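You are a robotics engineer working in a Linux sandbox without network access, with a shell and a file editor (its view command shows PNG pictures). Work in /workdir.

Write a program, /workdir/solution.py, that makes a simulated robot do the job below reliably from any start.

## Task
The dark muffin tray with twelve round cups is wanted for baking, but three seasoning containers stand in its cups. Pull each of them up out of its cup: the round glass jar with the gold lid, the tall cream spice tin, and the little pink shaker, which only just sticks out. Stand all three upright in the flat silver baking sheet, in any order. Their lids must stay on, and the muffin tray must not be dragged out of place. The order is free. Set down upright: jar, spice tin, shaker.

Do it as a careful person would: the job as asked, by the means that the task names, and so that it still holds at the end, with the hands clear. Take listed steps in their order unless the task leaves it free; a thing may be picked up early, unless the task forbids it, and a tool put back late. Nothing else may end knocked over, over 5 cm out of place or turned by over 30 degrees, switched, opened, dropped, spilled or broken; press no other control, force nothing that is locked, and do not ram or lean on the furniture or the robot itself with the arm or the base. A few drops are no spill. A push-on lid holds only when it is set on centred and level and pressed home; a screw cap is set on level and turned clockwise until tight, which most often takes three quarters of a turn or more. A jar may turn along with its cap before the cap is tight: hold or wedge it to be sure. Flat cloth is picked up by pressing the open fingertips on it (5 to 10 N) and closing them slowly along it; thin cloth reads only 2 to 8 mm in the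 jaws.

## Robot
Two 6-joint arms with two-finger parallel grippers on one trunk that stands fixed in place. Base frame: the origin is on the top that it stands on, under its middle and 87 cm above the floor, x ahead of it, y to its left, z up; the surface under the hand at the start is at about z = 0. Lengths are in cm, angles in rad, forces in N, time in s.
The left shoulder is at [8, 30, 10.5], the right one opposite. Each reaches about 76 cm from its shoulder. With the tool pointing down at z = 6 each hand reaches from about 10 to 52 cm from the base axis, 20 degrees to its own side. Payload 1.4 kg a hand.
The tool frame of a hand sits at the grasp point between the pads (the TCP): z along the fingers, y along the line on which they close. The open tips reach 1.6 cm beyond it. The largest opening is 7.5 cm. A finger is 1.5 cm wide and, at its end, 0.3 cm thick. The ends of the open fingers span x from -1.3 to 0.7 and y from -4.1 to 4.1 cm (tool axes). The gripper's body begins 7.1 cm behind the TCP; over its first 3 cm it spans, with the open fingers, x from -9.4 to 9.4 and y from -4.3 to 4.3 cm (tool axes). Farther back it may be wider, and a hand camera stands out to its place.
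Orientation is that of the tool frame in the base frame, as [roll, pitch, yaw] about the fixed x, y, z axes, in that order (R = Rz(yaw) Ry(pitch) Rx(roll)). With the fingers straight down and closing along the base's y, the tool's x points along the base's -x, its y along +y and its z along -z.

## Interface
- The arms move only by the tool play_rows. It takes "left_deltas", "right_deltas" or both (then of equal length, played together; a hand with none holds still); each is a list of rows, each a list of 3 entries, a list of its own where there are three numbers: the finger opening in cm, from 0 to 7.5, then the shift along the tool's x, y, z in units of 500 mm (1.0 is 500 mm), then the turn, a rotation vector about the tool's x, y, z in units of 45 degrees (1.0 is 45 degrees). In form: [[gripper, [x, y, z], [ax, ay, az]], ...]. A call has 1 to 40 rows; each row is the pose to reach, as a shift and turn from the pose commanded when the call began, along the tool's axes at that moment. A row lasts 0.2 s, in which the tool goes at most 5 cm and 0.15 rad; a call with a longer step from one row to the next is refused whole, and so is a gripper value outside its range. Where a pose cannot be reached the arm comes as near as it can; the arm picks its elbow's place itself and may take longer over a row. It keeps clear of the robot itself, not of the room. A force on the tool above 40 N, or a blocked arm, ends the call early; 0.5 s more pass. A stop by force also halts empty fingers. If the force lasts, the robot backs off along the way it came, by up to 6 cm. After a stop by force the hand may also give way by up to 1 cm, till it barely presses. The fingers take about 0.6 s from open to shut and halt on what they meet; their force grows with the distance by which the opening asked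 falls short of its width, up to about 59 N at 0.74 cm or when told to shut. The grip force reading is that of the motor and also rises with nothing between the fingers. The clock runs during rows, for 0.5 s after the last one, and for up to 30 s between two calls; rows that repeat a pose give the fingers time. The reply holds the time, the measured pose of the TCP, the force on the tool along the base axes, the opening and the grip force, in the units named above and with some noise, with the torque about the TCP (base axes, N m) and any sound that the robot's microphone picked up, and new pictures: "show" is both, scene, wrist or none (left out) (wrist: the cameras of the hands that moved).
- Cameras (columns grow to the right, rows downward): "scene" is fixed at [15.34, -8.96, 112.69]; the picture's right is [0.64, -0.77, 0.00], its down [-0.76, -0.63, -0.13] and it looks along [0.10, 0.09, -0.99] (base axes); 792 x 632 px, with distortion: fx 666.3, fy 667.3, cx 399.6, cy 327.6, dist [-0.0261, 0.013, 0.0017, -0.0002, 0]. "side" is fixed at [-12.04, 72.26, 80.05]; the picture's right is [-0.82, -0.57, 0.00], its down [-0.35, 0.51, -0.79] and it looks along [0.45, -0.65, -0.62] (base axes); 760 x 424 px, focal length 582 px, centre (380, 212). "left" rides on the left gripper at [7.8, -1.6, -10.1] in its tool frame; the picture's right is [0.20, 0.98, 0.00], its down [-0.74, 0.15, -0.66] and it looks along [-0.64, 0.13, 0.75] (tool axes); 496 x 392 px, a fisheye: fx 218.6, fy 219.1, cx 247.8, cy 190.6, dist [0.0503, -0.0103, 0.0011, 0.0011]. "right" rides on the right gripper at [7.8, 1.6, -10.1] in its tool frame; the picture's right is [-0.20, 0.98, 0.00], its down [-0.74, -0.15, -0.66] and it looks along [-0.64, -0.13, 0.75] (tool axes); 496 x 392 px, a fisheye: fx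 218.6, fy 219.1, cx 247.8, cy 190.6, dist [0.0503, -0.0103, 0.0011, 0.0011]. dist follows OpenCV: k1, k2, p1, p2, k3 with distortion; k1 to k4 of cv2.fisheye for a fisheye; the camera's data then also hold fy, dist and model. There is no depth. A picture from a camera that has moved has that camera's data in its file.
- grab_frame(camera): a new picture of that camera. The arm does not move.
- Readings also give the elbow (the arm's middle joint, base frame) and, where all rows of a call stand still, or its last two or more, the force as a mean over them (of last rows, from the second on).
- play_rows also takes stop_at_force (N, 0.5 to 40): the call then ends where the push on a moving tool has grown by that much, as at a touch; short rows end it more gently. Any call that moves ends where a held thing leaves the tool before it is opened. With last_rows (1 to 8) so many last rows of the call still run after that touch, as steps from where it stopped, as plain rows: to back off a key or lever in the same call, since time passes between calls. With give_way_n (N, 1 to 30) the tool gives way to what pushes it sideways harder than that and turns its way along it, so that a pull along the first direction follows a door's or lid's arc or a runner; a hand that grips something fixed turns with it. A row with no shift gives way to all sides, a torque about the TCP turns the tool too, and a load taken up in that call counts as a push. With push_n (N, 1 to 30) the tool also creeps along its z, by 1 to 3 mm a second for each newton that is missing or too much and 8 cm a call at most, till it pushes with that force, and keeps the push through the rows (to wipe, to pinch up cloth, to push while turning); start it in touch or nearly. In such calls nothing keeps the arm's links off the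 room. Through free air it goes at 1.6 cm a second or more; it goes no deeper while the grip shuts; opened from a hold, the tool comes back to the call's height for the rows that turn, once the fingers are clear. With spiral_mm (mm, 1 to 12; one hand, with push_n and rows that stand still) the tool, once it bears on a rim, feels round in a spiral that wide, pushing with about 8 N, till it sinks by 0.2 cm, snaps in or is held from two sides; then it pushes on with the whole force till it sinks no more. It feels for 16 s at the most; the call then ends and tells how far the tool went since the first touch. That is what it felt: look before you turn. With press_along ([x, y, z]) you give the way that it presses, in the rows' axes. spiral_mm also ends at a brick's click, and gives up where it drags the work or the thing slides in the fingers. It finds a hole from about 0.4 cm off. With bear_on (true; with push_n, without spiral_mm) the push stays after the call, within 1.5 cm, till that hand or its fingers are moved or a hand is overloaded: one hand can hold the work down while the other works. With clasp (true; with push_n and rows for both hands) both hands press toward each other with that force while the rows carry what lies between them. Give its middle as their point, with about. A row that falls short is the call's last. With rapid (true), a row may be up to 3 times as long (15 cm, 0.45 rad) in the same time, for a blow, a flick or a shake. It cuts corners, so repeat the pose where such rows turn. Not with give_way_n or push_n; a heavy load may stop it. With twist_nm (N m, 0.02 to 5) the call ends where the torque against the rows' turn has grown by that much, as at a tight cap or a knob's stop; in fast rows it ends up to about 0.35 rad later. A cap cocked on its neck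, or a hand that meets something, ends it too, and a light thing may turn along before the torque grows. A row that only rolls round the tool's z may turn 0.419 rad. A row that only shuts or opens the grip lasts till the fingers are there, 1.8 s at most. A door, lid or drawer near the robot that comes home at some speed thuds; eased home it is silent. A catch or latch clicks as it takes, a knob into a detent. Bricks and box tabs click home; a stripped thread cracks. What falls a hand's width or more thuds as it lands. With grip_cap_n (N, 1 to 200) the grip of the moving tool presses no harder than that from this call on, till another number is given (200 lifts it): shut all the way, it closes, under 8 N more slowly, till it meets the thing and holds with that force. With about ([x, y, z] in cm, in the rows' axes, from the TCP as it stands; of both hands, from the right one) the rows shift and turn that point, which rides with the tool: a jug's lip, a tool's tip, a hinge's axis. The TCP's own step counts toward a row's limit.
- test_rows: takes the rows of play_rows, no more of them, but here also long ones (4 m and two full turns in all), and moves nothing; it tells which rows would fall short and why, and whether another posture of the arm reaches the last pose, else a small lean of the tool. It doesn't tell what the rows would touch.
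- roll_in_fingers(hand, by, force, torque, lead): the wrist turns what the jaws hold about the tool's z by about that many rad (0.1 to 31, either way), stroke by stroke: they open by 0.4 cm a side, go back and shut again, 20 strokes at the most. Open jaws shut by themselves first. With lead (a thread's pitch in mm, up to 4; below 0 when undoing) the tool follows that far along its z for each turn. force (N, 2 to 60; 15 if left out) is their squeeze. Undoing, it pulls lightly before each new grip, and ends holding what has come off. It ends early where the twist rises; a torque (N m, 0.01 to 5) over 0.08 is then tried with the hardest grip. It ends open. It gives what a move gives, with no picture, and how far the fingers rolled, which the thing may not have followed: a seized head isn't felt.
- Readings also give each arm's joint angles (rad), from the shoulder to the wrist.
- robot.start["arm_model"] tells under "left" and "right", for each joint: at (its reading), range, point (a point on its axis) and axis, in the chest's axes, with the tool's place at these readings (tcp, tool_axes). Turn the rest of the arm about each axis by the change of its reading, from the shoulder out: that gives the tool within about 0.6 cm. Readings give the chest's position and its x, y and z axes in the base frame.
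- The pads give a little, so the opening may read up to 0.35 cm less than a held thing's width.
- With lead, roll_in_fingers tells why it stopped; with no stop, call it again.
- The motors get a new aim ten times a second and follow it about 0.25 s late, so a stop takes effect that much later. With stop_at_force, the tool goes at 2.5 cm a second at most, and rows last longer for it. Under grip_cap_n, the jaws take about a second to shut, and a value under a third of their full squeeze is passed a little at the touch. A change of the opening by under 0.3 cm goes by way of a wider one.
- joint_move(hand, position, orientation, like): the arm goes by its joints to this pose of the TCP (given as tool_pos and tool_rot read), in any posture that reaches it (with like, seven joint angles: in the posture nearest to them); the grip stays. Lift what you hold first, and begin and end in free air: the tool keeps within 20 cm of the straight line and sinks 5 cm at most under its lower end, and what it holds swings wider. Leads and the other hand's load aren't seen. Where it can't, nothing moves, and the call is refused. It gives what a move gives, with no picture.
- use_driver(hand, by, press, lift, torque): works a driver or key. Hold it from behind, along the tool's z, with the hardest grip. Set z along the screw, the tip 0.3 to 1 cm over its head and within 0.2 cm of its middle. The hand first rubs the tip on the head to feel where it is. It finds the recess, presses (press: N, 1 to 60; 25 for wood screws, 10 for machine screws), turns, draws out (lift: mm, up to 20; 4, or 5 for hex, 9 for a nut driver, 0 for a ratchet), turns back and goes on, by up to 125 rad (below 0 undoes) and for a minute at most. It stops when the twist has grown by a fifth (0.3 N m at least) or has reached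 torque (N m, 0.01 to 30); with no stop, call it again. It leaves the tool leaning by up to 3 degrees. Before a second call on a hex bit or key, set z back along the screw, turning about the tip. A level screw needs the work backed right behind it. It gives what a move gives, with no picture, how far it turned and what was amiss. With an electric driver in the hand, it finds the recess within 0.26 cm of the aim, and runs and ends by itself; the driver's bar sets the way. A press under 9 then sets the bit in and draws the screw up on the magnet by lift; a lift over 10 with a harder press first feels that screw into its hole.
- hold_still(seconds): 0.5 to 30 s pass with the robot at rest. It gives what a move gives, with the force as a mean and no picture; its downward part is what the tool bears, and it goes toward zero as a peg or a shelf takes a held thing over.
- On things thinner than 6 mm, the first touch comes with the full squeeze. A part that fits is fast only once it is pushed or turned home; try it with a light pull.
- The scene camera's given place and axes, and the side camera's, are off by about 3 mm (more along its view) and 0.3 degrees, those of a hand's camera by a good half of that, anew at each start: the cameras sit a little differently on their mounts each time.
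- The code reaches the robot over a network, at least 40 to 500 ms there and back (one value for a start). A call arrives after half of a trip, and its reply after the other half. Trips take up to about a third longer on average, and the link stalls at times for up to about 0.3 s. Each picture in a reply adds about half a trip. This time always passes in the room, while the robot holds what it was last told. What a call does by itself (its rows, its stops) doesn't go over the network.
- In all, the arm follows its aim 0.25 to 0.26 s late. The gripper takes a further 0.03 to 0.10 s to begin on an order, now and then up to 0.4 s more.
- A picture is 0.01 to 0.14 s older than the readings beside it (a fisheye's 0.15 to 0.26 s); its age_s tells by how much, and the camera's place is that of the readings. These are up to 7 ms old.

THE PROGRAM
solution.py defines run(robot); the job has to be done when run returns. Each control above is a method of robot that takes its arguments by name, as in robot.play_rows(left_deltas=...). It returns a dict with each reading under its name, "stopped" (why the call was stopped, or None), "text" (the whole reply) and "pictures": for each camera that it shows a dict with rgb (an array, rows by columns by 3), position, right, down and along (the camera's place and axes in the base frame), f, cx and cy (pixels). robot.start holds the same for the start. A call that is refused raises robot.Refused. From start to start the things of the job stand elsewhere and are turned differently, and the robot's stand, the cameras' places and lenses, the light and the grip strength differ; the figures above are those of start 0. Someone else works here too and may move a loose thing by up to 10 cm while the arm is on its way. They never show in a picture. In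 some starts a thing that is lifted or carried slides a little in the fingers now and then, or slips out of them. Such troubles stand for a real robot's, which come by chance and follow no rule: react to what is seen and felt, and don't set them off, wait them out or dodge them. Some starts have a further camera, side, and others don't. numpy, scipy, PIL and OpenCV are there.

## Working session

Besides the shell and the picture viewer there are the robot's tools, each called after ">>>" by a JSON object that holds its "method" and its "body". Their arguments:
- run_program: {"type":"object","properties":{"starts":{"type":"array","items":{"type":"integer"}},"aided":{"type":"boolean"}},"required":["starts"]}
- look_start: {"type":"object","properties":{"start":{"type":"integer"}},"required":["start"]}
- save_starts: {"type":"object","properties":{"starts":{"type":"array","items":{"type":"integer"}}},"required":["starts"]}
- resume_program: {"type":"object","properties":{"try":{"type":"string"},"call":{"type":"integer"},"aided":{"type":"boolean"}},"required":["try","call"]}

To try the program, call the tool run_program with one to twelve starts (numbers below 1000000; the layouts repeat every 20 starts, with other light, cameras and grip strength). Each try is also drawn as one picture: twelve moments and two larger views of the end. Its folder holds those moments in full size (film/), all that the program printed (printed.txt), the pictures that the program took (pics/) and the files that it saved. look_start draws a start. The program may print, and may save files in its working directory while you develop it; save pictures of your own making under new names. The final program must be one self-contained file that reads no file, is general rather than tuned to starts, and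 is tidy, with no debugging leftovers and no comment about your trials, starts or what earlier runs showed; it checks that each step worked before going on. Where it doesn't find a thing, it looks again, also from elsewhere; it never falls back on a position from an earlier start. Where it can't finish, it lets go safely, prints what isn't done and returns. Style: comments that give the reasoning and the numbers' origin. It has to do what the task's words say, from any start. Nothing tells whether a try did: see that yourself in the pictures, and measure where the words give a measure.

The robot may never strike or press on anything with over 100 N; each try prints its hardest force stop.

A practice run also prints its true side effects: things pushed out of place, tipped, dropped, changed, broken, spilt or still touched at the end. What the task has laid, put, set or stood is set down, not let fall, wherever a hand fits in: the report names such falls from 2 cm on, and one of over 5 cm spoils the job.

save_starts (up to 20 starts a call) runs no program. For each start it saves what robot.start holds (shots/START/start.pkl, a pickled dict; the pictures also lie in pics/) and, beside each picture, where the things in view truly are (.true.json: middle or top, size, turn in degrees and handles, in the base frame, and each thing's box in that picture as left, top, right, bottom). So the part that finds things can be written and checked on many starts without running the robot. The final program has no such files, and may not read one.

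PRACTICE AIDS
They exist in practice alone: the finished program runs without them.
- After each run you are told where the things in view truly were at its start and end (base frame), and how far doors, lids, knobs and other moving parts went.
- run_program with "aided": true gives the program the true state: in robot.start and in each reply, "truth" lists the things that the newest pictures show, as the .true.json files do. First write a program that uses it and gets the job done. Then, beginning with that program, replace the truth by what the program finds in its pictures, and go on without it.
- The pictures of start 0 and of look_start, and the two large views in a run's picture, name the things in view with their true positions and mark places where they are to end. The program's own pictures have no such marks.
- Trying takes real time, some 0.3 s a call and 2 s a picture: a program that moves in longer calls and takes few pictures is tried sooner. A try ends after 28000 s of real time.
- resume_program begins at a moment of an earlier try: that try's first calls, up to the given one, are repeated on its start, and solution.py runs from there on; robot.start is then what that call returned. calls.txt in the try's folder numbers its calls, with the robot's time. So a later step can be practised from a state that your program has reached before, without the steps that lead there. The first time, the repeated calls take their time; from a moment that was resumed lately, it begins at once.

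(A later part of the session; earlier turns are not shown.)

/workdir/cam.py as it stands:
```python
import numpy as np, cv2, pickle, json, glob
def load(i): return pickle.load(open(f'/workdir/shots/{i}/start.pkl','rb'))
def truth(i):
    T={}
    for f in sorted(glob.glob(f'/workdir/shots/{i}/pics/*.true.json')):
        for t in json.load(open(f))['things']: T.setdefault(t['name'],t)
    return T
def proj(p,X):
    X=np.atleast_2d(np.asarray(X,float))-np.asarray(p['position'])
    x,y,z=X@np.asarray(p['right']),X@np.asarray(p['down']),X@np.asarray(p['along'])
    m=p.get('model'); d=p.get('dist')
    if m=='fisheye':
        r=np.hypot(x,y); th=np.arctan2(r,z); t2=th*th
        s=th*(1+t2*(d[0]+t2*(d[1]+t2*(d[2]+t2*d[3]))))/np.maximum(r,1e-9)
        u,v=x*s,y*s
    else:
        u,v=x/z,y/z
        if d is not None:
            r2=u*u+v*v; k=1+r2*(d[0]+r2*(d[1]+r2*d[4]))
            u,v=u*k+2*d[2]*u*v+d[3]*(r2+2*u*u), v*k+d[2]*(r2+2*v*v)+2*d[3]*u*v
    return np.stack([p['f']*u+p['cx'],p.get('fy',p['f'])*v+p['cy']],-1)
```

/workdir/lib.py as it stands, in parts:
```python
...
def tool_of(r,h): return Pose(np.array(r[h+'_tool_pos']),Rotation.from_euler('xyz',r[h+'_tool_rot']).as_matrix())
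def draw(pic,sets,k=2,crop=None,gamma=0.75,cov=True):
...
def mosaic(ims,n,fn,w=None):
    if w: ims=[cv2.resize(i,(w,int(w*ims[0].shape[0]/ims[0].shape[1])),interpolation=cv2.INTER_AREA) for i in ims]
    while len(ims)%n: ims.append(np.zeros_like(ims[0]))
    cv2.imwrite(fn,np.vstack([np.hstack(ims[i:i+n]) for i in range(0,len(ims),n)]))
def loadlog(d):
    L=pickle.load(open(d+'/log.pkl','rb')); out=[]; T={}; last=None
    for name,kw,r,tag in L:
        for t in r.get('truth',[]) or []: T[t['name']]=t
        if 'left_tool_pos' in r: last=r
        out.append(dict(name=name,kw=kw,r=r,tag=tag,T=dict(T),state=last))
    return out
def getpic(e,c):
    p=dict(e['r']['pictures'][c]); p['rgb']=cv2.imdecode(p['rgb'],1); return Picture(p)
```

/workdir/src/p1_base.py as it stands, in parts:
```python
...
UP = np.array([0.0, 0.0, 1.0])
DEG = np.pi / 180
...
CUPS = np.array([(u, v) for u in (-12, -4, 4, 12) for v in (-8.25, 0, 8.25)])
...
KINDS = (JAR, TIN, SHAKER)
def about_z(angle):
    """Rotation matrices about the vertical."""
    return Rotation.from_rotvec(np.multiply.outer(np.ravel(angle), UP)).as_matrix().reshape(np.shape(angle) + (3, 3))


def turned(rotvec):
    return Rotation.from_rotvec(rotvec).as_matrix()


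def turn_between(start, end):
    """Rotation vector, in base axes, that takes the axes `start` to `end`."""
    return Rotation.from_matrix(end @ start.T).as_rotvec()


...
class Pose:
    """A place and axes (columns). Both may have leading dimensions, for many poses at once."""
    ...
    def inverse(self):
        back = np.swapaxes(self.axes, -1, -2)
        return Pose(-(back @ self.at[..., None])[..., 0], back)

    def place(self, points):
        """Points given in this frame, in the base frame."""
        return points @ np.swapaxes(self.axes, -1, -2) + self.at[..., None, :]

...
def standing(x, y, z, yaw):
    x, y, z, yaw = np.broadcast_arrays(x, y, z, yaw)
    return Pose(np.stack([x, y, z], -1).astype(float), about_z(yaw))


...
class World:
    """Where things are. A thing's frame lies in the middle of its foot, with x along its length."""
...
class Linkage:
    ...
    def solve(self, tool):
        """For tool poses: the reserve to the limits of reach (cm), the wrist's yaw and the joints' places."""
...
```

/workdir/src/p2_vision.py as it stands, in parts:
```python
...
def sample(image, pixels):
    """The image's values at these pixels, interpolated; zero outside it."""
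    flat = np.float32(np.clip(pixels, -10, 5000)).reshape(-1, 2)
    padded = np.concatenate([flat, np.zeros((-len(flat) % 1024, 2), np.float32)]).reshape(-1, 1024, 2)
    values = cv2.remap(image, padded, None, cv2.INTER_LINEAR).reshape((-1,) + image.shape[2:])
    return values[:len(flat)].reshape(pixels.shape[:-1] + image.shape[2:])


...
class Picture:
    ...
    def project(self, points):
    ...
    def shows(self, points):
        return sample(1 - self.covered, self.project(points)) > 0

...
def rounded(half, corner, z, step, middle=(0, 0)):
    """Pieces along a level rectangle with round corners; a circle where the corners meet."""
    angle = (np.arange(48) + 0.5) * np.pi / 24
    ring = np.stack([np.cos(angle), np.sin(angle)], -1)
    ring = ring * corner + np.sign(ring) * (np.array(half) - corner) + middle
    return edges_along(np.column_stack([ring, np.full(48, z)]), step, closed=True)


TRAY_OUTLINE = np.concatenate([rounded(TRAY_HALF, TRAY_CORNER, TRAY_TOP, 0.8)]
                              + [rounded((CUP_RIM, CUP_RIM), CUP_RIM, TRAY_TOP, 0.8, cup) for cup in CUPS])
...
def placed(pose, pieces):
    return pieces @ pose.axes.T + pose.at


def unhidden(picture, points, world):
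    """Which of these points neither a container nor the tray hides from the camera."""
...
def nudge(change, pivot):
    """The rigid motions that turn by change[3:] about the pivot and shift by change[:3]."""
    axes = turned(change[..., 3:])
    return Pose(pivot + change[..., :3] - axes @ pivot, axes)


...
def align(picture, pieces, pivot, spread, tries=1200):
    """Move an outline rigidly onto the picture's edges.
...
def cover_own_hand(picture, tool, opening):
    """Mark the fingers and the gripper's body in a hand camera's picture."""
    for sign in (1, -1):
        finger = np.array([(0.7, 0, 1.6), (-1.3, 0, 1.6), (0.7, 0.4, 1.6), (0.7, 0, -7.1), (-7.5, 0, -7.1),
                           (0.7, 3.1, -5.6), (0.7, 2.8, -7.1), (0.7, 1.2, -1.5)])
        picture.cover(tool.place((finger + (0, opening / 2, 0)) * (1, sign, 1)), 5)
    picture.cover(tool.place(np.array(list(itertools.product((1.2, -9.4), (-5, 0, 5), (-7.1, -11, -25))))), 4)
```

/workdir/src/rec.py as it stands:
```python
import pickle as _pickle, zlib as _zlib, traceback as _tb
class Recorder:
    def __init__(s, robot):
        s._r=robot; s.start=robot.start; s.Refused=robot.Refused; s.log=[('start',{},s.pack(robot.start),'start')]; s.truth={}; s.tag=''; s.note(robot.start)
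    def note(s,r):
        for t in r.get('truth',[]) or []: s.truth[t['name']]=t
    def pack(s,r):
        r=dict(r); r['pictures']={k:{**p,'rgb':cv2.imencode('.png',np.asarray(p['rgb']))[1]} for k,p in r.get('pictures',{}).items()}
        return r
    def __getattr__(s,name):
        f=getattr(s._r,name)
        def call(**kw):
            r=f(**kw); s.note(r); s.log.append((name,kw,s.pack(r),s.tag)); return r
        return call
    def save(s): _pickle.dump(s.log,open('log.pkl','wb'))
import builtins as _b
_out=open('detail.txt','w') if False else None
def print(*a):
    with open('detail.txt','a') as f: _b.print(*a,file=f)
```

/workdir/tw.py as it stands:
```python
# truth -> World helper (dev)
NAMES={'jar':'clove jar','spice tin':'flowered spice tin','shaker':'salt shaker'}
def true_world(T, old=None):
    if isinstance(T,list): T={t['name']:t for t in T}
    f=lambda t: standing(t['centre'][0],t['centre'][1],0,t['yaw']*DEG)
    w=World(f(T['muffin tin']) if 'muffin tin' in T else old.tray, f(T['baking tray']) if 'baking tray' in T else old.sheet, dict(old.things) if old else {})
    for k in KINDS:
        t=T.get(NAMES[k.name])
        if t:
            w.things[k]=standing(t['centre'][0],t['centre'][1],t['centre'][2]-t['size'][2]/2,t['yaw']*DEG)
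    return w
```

View /workdir/v/a.png

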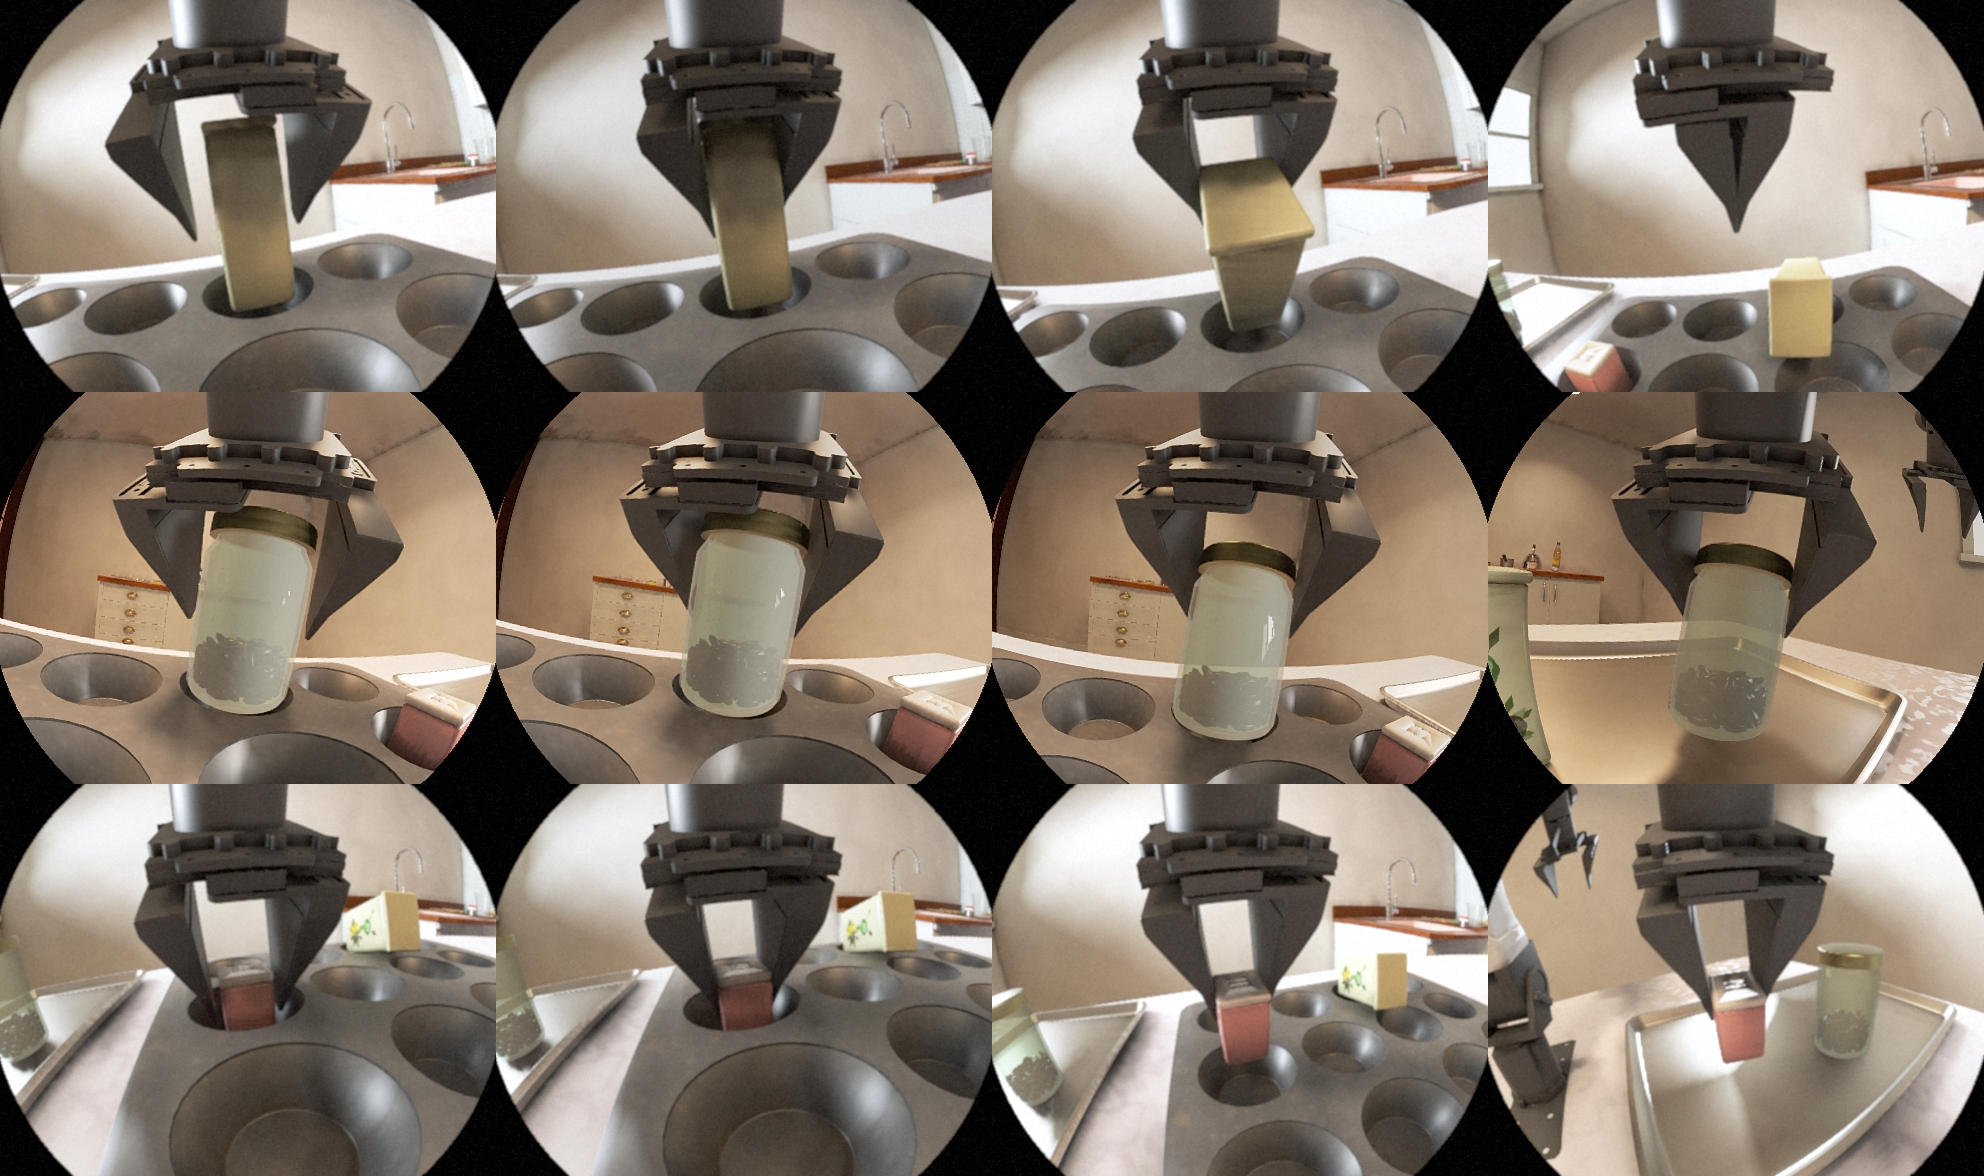

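```bash
cd /workdir
cat > t_err.py <<'E'
from lib import *
def fk(model,q):
    pt=np.array(model['point'])+[0,0,10.5]; ax=np.array(model['axis']); P=Pose(np.zeros(3),np.eye(3)); A=[];Q=[]
    for j in (0,1,3,4,5,6):
        A.append(P.axes@ax[j]); Q.append(P.at+P.axes@pt[j])
        P=P@nudge(np.r_[0,0,0,ax[j]*(q[j]-model['at'][j])],pt[j])
    T=P@Pose(np.array(model['tcp'])+[0,0,10.5],np.array(model['tool_axes']).T)
    A=np.array(A);Q=np.array(Q)
    return T,np.vstack([np.cross(A,T.at-Q).T,A.T]),A,Q
if __name__=='__main__':
  out=[]
  for d in sorted(glob.glob('runs/00[34]*')):
    L=loadlog(d); s=L[0]['r']
    for n,e in enumerate(L):
        for h in ('left','right'):
            if h in e['r']['pictures'] and e['tag'] in('start','pre','mid','in','lift'):
                w=true_world(e['T']); st=e['state']; tool=tool_of(st,h); pic=getpic(e,h); cover_own_hand(pic,tool,st[h+'_opening'])
                P=placed(w.tray,TRAY_OUTLINE); P=P[unhidden(pic,P[:,0],w)&pic.shows(P[:,0])]
                if len(P)<120: continue
                m=align(pic,P,tool.at,[1,1,1,.05,.05,.05],2500)
                if m.support<.7: print('bad',d,n,e['tag'],m.support); continue
                true=m.motion.inverse()@tool
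                out.append((d,h,e['tag'],st[h+'_joint angles'],tool,true,s['arm_model'][h],n))
  pickle.dump([(a,b,c,q,(t.at,t.axes),(u.at,u.axes),m,n) for a,b,c,q,t,u,m,n in out],open('err.pkl','wb'))
E
python3 t_err.py; cat > t_err2.py <<'E'
from t_err import *
np.set_printoptions(suppress=True,linewidth=200)
D=pickle.load(open('err.pkl','rb'))
for d,h,tag,q,t,u,m,n in sorted(D,key=lambda x:x[:2]):
    if tag in('mid','in') or not d.endswith(('t0','t11','t13','t8','t3')): continue
    t=Pose(*t);u=Pose(*u);T,J,A,Q=fk(m,q)
    e=np.r_[u.at-t.at,turn_between(t.axes,u.axes)]
    print(d[9:],h[0],tag,np.round(np.array(q)[[0,1,3,4,5,6]],1),'dp',np.round(e[:3],1),'dq',np.round(np.linalg.solve(J,e)/DEG,1),'fk %.2f'%np.linalg.norm(T.at-t.at))
E
python3 t_err2.py
```

```text
bad runs/003_start0 12 in 0.5475113122171946
bad runs/004_start13 43 in 0.6756756756756757
bad runs/004_start13 47 lift 0.6909090909090909
bad runs/004_start4 12 in 0.6973684210526315
bad runs/004_start4 64 in 0.6567164179104478
bad runs/004_start5 12 in 0.6428571428571429
bad runs/004_start5 40 mid 0.6945454545454546
bad runs/004_start5 43 in 0.6285714285714286
bad runs/004_start8 74 in 0.6904761904761905
start0 l pre [ 0.8  0.1  1.8  0.8  1.2 -0.7] dp [ 0.2  1.5 -0.6] dq [-1.9  1.9 -2.1  5.2 -0.3 -0.4] fk 0.03
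start0 l lift [ 0.9  0.3  1.7  0.6  1.2 -0.6] dp [ 0.4  1.6 -1. ] dq [-2.   1.5 -1.3  4.6 -0.7 -0.3] fk 0.04
start0 l pre [ 1.3 -0.1  1.9  0.4  1.6 -0. ] dp [ 0.8  1.7 -1.6] dq [-2.3  0.2  0.8  3.2 -1.3 -0.5] fk 0.02
start0 l lift [1.2 0.2 1.8 0.3 1.6 0. ] dp [ 0.7  1.7 -1.7] dq [-1.9  0.7  0.3  3.8 -1.2 -0.2] fk 0.06
start0 r start [0.  0.4 1.3 1.4 1.6 0. ] dp [-0.2  0.1  0.3] dq [ 0.4 -3.3  3.7 -3.1  0.7  1.5] fk 0.03
start0 r pre [ 0.6 -0.6  2.4  0.6  2.   0.4] dp [-0.6  0.3  1. ] dq [ 2.3 -3.1  0.4  0.7  2.2  2.7] fk 0.06
start0 r lift [ 0.4 -0.2  2.3  0.3  1.8  0.2] dp [-0.5  0.2  0.9] dq [ 1.1 -3.3  1.8 -0.9  1.5  1.9] fk 0.06
start11 l pre [ 0.6  0.6  1.   1.1  1.1 -0.9] dp [-0.6 -0.6  0.5] dq [ 0.6 -3.3  5.2 -4.7 -0.6  1.7] fk 0.07
start11 l lift [ 0.7  0.9  0.7  1.1  1.1 -0.8] dp [-0.6 -0.5  0.3] dq [ 0.5 -5.   9.2 -7.1 -0.6  1.7] fk 0.09
start11 r start [0.  0.4 1.3 1.4 1.6 0. ] dp [ 0.2  0.2 -0. ] dq [ 0.9  3.3 -4.3  3.8  0.8 -1. ] fk 0.03
start11 r pre [0.2 0.2 1.4 1.  1.6 0.1] dp [-0.  -0.1 -0.5] dq [ 0.5  2.6 -3.   3.2  1.1 -1.5] fk 0.06
start11 r lift [0.1 0.4 1.5 0.7 1.6 0.2] dp [ 0.   0.1 -0.7] dq [ 0.6  2.7 -3.   3.2  1.1 -1.4] fk 0.01
start11 r pre [ 0.4 -0.7  2.3  0.7  1.5  0. ] dp [ 0.5 -0.3 -0.9] dq [-0.3  3.4 -1.1  1.   0.6 -2.1] fk 0.05
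start11 r lift [ 0.5 -0.4  2.3  0.3  1.6  0. ] dp [ 0.5 -0.3 -1. ] dq [-0.4  3.7 -1.8  1.6  0.4 -2.2] fk 0.03
start13 l pre [ 1.2  0.5  1.2  0.5  1.3 -0.2] dp [ 0.2  0.5 -0.7] dq [-0.2 -0.2  1.1  0.3  0.8  1.7] fk 0.06
start13 r start [0.  0.4 1.3 1.4 1.6 0. ] dp [-0.2  0.2  0.4] dq [-0.3 -3.1  3.1 -2.6 -1.4 -0.1] fk 0.03
start13 r pre [-0.4 -0.2  1.9  1.   1.4 -0.3] dp [-0.5 -0.1  0.7] dq [-1.7 -3.1  1.6 -1.  -2.1 -0.9] fk 0.01
start13 r lift [-0.3  0.   1.9  0.7  1.5 -0.3] dp [-0.4 -0.1  0.7] dq [-1.3 -3.1  2.4 -1.8 -1.9 -0.6] fk 0.04
start13 r pre [ 0.4 -0.4  2.2  1.   1.7  0.4] dp [-0.4  0.5  0.5] dq [ 1.  -2.5  0.7 -0.4 -0.5  1. ] fk 0.04
start13 r lift [ 0.3 -0.3  2.2  0.8  1.7  0.3] dp [-0.3  0.5  0.5] dq [ 0.6 -2.7  1.2 -0.7 -0.8  0.5] fk 0.02
start3 l pre [ 1.1 -0.3  2.   0.9  1.3 -0.3] dp [-1.1  0.   0.4] dq [ 1.1 -2.7  1.8 -1.3 -1.   1.7] fk 0.05
start3 l lift [ 1.2 -0.1  2.   0.6  1.4 -0.3] dp [-1.2 -0.   0.3] dq [ 1.1 -2.1  1.9 -1.3 -1.1  1.5] fk 0.02
start3 l pre [1.  0.  1.8 1.2 1.8 1. ] dp [-1.2 -0.6  0.3] dq [ 1.2 -2.1  1.5 -0.9 -2.1  2.3] fk 0.02
start3 l lift [0.9 0.1 1.9 1.  1.9 0.9] dp [-1.1 -0.6  0.3] dq [ 1.1 -2.1  1.7 -0.9 -1.9  2.2] fk 0.05
start3 l pre [1.2 0.6 0.9 1.4 2.2 1.1] dp [-1.5 -0.6 -0.2] dq [ 1.3 -2.6  4.6 -2.8 -1.6  2.4] fk 0.06
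start3 l lift [1.1 0.7 1.  1.2 2.1 1. ] dp [-1.4 -0.6 -0.1] dq [ 1.2 -3.1  5.3 -3.6 -1.4  1.9] fk 0.03
start8 l pre [0.9 0.2 1.4 1.  1.6 0. ] dp [-0.1  0.7 -0.4] dq [-1.5 -0.3  0.8  0.9 -2.4 -0.1] fk 0.07
start8 l lift [ 0.9  0.4  1.4  0.8  1.6 -0. ] dp [-0.   0.8 -0.6] dq [-1.5  0.4  0.1  1.7 -2.4  0.1] fk 0.03
start8 l pre [0.8 0.5 1.2 1.1 1.9 0.7] dp [-0.2  0.5 -0.3] dq [-1.2  0.4 -0.4  1.6 -2.3  0.3] fk 0.06
start8 l lift [0.7 0.6 1.2 1.  1.9 0.6] dp [-0.2  0.5 -0.4] dq [-1.   0.4 -0.3  1.4 -2.1  0.2] fk 0.03
start8 r start [0.  0.4 1.3 1.4 1.6 0. ] dp [ 0.2  0.2 -0. ] dq [ 0.2  5.  -6.4  5.6  0.3  1.9] fk 0.01
start8 r pre [ 0.5 -0.   2.   0.4  2.   0.4] dp [ 0.5 -0.7 -1.4] dq [-1.5  3.6 -2.9  3.5 -0.5 -0.1] fk 0.06
start8 r lift [0.4 0.2 1.9 0.2 1.9 0.3] dp [ 0.5 -0.5 -1.6] dq [-0.8  3.6 -3.3  4.  -0.1  0.3] fk 0.02
```

```bash
cd /workdir; cat > t_err3.py <<'E'
from t_err import *
import collections
np.set_printoptions(suppress=True,linewidth=200)
D=pickle.load(open('err.pkl','rb')); G=collections.defaultdict(list)
for x in D:
    if x[2] in ('start','pre','mid'): G[x[:2]].append(x)
W=np.array([1/.15]*3+[1/(.5*DEG)]*3)
def design(x,mode):
    d,h,tag,q,t,u,m,n=x; t=Pose(*t);u=Pose(*u);T,J,A,Q=fk(m,q)
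    e=np.r_[u.at-t.at,turn_between(t.axes,u.axes)]
    T0,J0,_,_=fk(m,m['at']); H=J.copy()
    if 'home' in mode: H[:3]-=J0[:3]
    if 'htool' in mode: H[:3]-=T.axes@T0.axes.T@J0[:3]
    cols=[H*1.7*DEG]
    Z=np.zeros((3,3))
    cols.append(np.vstack([T.axes,Z])*(1.0 if 'tool' in mode.split() else .15))
    cols.append(np.vstack([np.eye(3),Z])*(1.0 if 'base' in mode else .1))
    if 'flex' in mode:
        tau=np.array([A[j]@np.cross(np.mean(list(Q[j+1:])+[T.at],0)-Q[j],-UP)*(6-j)/100 for j in range(6)])
        cols.append((J*tau)[:,1:4]*np.array([.7,1.5,5])*DEG)
    return np.hstack(cols),e
for mode in ['plain','home','htool','base','tool','home flex','base flex','base tool flex','htool flex']:
    R=[];C=[]
    for k,xs in G.items():
        HE=[design(x,mode) for x in xs]
        H=np.vstack([W[:,None]*a for a,b in HE]); e=np.concatenate([W*b for a,b in HE])
        th=np.linalg.solve(H.T@H+np.eye(H.shape[1]),H.T@e)
        if len(xs)>3: R+= [b-a@th for a,b in HE]
        # predict the other looks from the last two only
        H=np.vstack([W[:,None]*a for a,b in HE[-2:]]); e=np.concatenate([W*b for a,b in HE[-2:]])
        th=np.linalg.solve(H.T@H+np.eye(H.shape[1]),H.T@e); C+=[b-a@th for a,b in HE[:-2]]
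    f=lambda R:np.round(np.sqrt(np.mean(np.array(R)**2,0))*[1,1,1,57,57,57],2)
    print('%-16s'%mode,'fit',f(R),'pred',f(C))
E
python3 t_err3.py
```

```text
plain            fit [0.12 0.13 0.16 0.25 0.3  0.18] pred [0.23 0.54 0.62 0.58 0.57 0.33]
home             fit [0.07 0.06 0.1  0.21 0.23 0.18] pred [0.21 0.19 0.19 0.45 0.48 0.35]
htool            fit [0.13 0.11 0.16 0.25 0.24 0.18] pred [0.41 0.4  0.32 0.77 0.47 0.34]
base             fit [0.08 0.05 0.09 0.2  0.2  0.17] pred [0.2  0.31 0.33 0.39 0.4  0.32]
tool             fit [0.09 0.1  0.16 0.24 0.23 0.18] pred [0.24 0.37 0.5  0.4  0.41 0.33]
home flex        fit [0.07 0.06 0.08 0.19 0.21 0.17] pred [0.2  0.19 0.25 0.43 0.41 0.33]
base flex        fit [0.06 0.05 0.07 0.19 0.2  0.17] pred [0.24 0.3  0.34 0.44 0.43 0.32]
base tool flex   fit [0.05 0.05 0.06 0.18 0.18 0.17] pred [0.24 0.29 0.38 0.42 0.42 0.33]
htool flex       fit [0.12 0.1  0.12 0.26 0.22 0.18] pred [0.5  0.29 0.39 0.7  0.41 0.32]
```

```bash
cd /workdir
python3 - <<'E'
from lib import *
ims=[]
for d in ['runs/004_start1','runs/004_start9','runs/004_start11']:
    L=loadlog(d); order=[l.split(' lean')[0][3:].rsplit(' ',1)[0] for l in open(d+'/detail.txt') if l.startswith('==')]
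    n=-1; row={}
    for e in L:
        if e['tag']=='pre' and e['name']=='play_rows': n+=1
        if n>=0 and e['name']=='grab_frame' and e['kw']['camera'] in('left','right') and e['tag'] in('mid','above'):
            im=draw(getpic(e,e['kw']['camera']),[],1,cov=False,gamma=.9)[::-1,::-1]
            y=(95 if e['tag']=='above' else 150); 
            row[order[n],e['tag']]=cv2.resize(im[y:y+240,168:328],None,fx=2,fy=2,interpolation=cv2.INTER_CUBIC)
    ims+=[row[k] for k in sorted(row)]
mosaic(ims[:12],6,'v/a.png')
E
```

```text
(no output)
```

View /workdir/v/a.png

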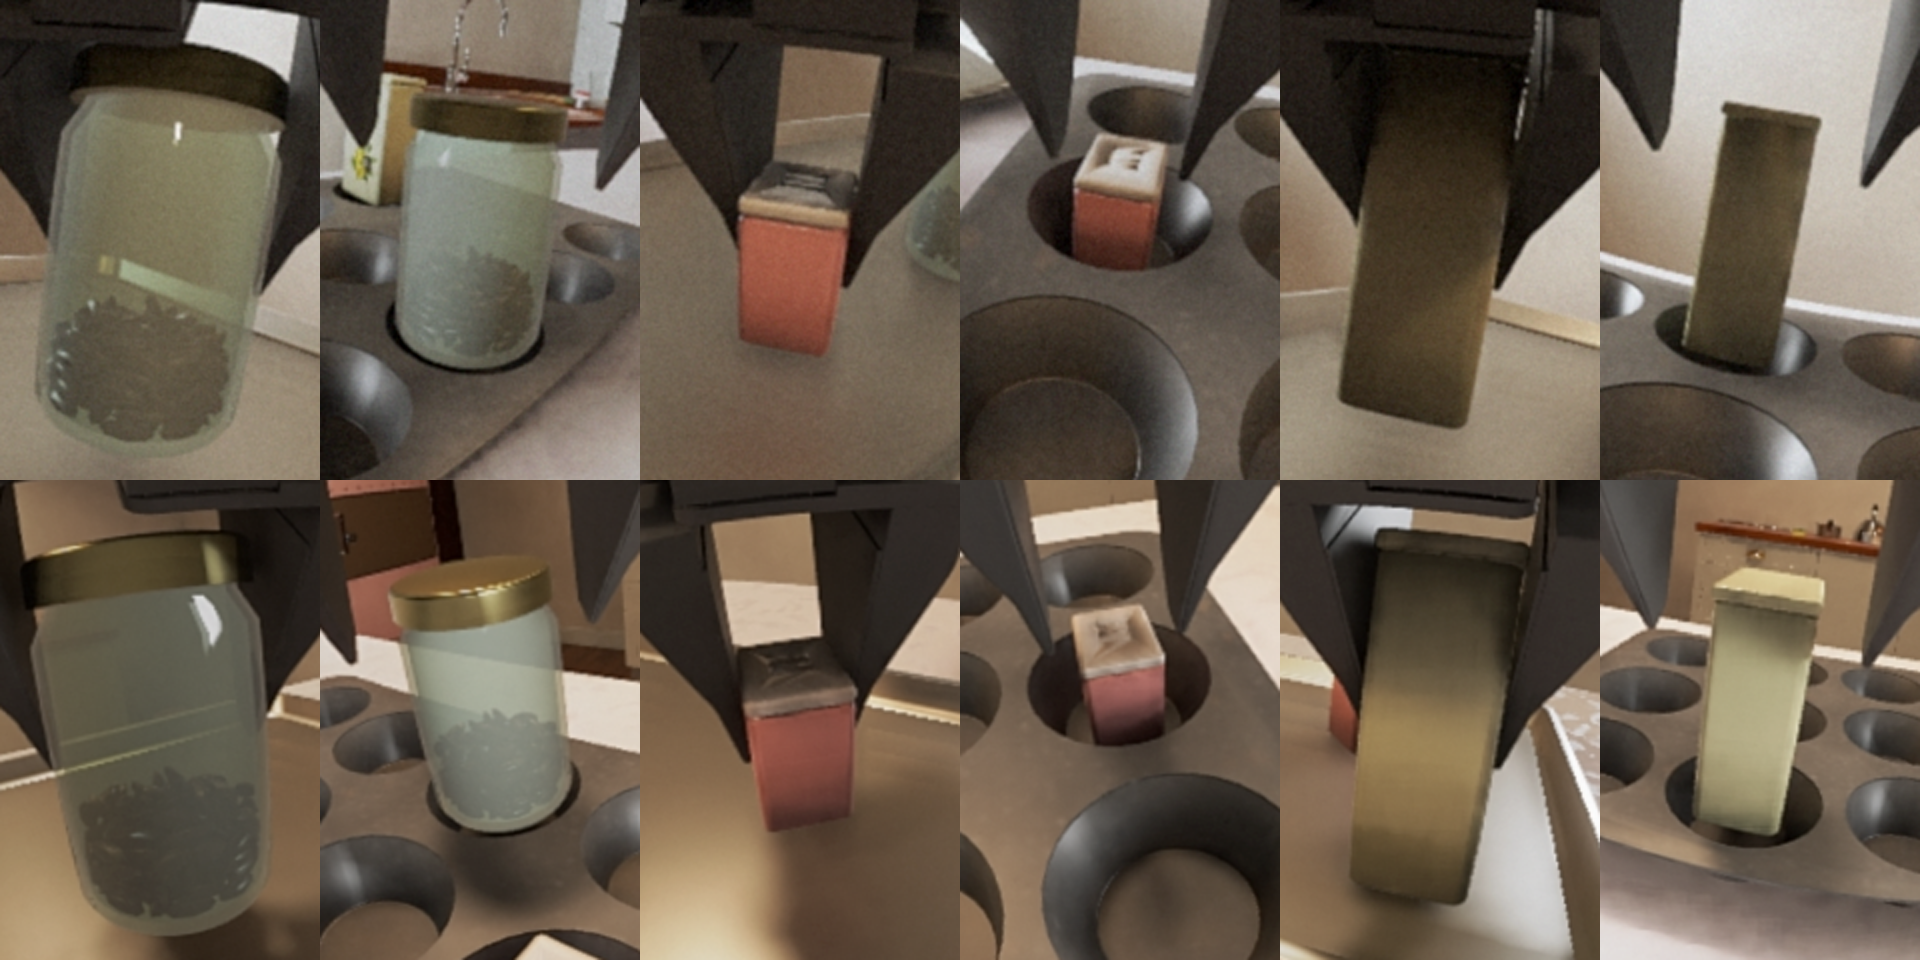

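```bash
cd /workdir; cat > tw.py <<'E'
# truth -> World helper (dev)
NAMES={'jar':'clove jar','spice tin':'flowered spice tin','shaker':'salt shaker'}
LIDS={'jar':'clove jar lid','spice tin':'spice tin lid','shaker':'salt shaker lid'}
def true_thing(T,k):
    t=T[NAMES[k.name]]; l=T.get(LIDS[k.name],t); c=np.array(t['centre']); d=np.array(l['centre'])-c
    tilt=t['tilt']*DEG; h=d[:2]/(np.linalg.norm(d[:2])+1e-9) if abs(np.linalg.norm(d)-k.height/2+(0.55 if k.is_round else 0))<.3 else np.zeros(2)
    z=np.r_[h*np.sin(tilt),np.cos(tilt)]; z/=np.linalg.norm(z)
    ax=np.cross(UP,z); R=turned(ax/(np.linalg.norm(ax)+1e-9)*np.arccos(z[2]))@about_z(t['yaw']*DEG)
    return Pose(c-z*t['size'][2]/2,R)
def true_world(T, old=None):
    if isinstance(T,list): T={t['name']:t for t in T}
    f=lambda t: standing(t['centre'][0],t['centre'][1],0,t['yaw']*DEG)
    return World(f(T['muffin tin']), f(T['baking tray']), {k:true_thing(T,k) for k in KINDS if NAMES[k.name] in T})
E
cat > t_col.py <<'E'
from lib import *
import collections
np.set_printoptions(suppress=True,linewidth=200)
S=collections.defaultdict(list)
def col(pic,P,white):
    P=P[pic.shows(P)]
    if len(P)<3: return None
    c=np.median(sample(np.float32(pic.rgb),pic.project(P)),0)+4
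    c=np.log(c/white); return [c.mean(),c[0]-c[1],(c[0]+c[1])/2-c[2]]
for d in sorted(glob.glob('runs/00[34]*')):
    for e in loadlog(d):
        if e['name']!='grab_frame' or e['tag']!='survey' or e['kw']['camera']!='scene': continue
        pic=getpic(e,'scene'); w=true_world(e['T'])
        ring=w.tray.place(rounded((20.5,16.2),3,0,1)[:,0]); ring=ring[pic.shows(ring)]; c=sample(np.float32(pic.rgb),pic.project(ring)); c=c[c.sum(1)>=np.median(c.sum(1))]; white=np.median(c,0)+4
        g=np.array([(u,v,0) for u in(-.5,0,.5) for v in (-.5,0,.5)])
        for k,p in w.things.items():
            if p.axes[2,2]>.9: S[k.name].append(col(pic,p.place(g*(*k.half,0)+UP*k.height),white))
        for cup in CUPS[[0,5,11]]: S['cup'].append(col(pic,w.tray.place(g*2+np.r_[cup,.4]),white))
        for u in (-12,0,12): S['sheet'].append(col(pic,w.sheet.place(g*2+np.r_[u,7,.4]),white))
for k,v in S.items():
    v=np.array([x for x in v if x is not None]); print(k,len(v)); print(np.round(np.percentile(v,[0,5,50,95,100],axis=0).T,2))
E
python3 t_col.py
```

```text
jar 52
[[-1.4  -1.37 -1.03 -0.3  -0.27]
 [ 0.08  0.09  0.18  0.23  0.25]
 [ 0.47  0.5   0.65  0.75  0.79]]
spice tin 50
[[-0.5  -0.29 -0.13 -0.09 -0.06]
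 [ 0.    0.01  0.03  0.08  0.15]
 [ 0.17  0.2   0.25  0.39  0.57]]
shaker 52
[[-0.29 -0.22 -0.04 -0.    0.01]
 [ 0.    0.    0.03  0.1   0.13]
 [ 0.    0.03  0.09  0.23  0.24]]
cup 152
[[-1.51 -1.45 -1.26 -0.89 -0.11]
 [ 0.03  0.12  0.17  0.2   0.21]
 [ 0.16  0.19  0.27  0.35  0.37]]
sheet 156
[[-1.04 -0.99 -0.75 -0.06  0.01]
 [-0.01  0.04  0.15  0.19  0.24]
 [ 0.09  0.11  0.32  0.38  0.6 ]]
```

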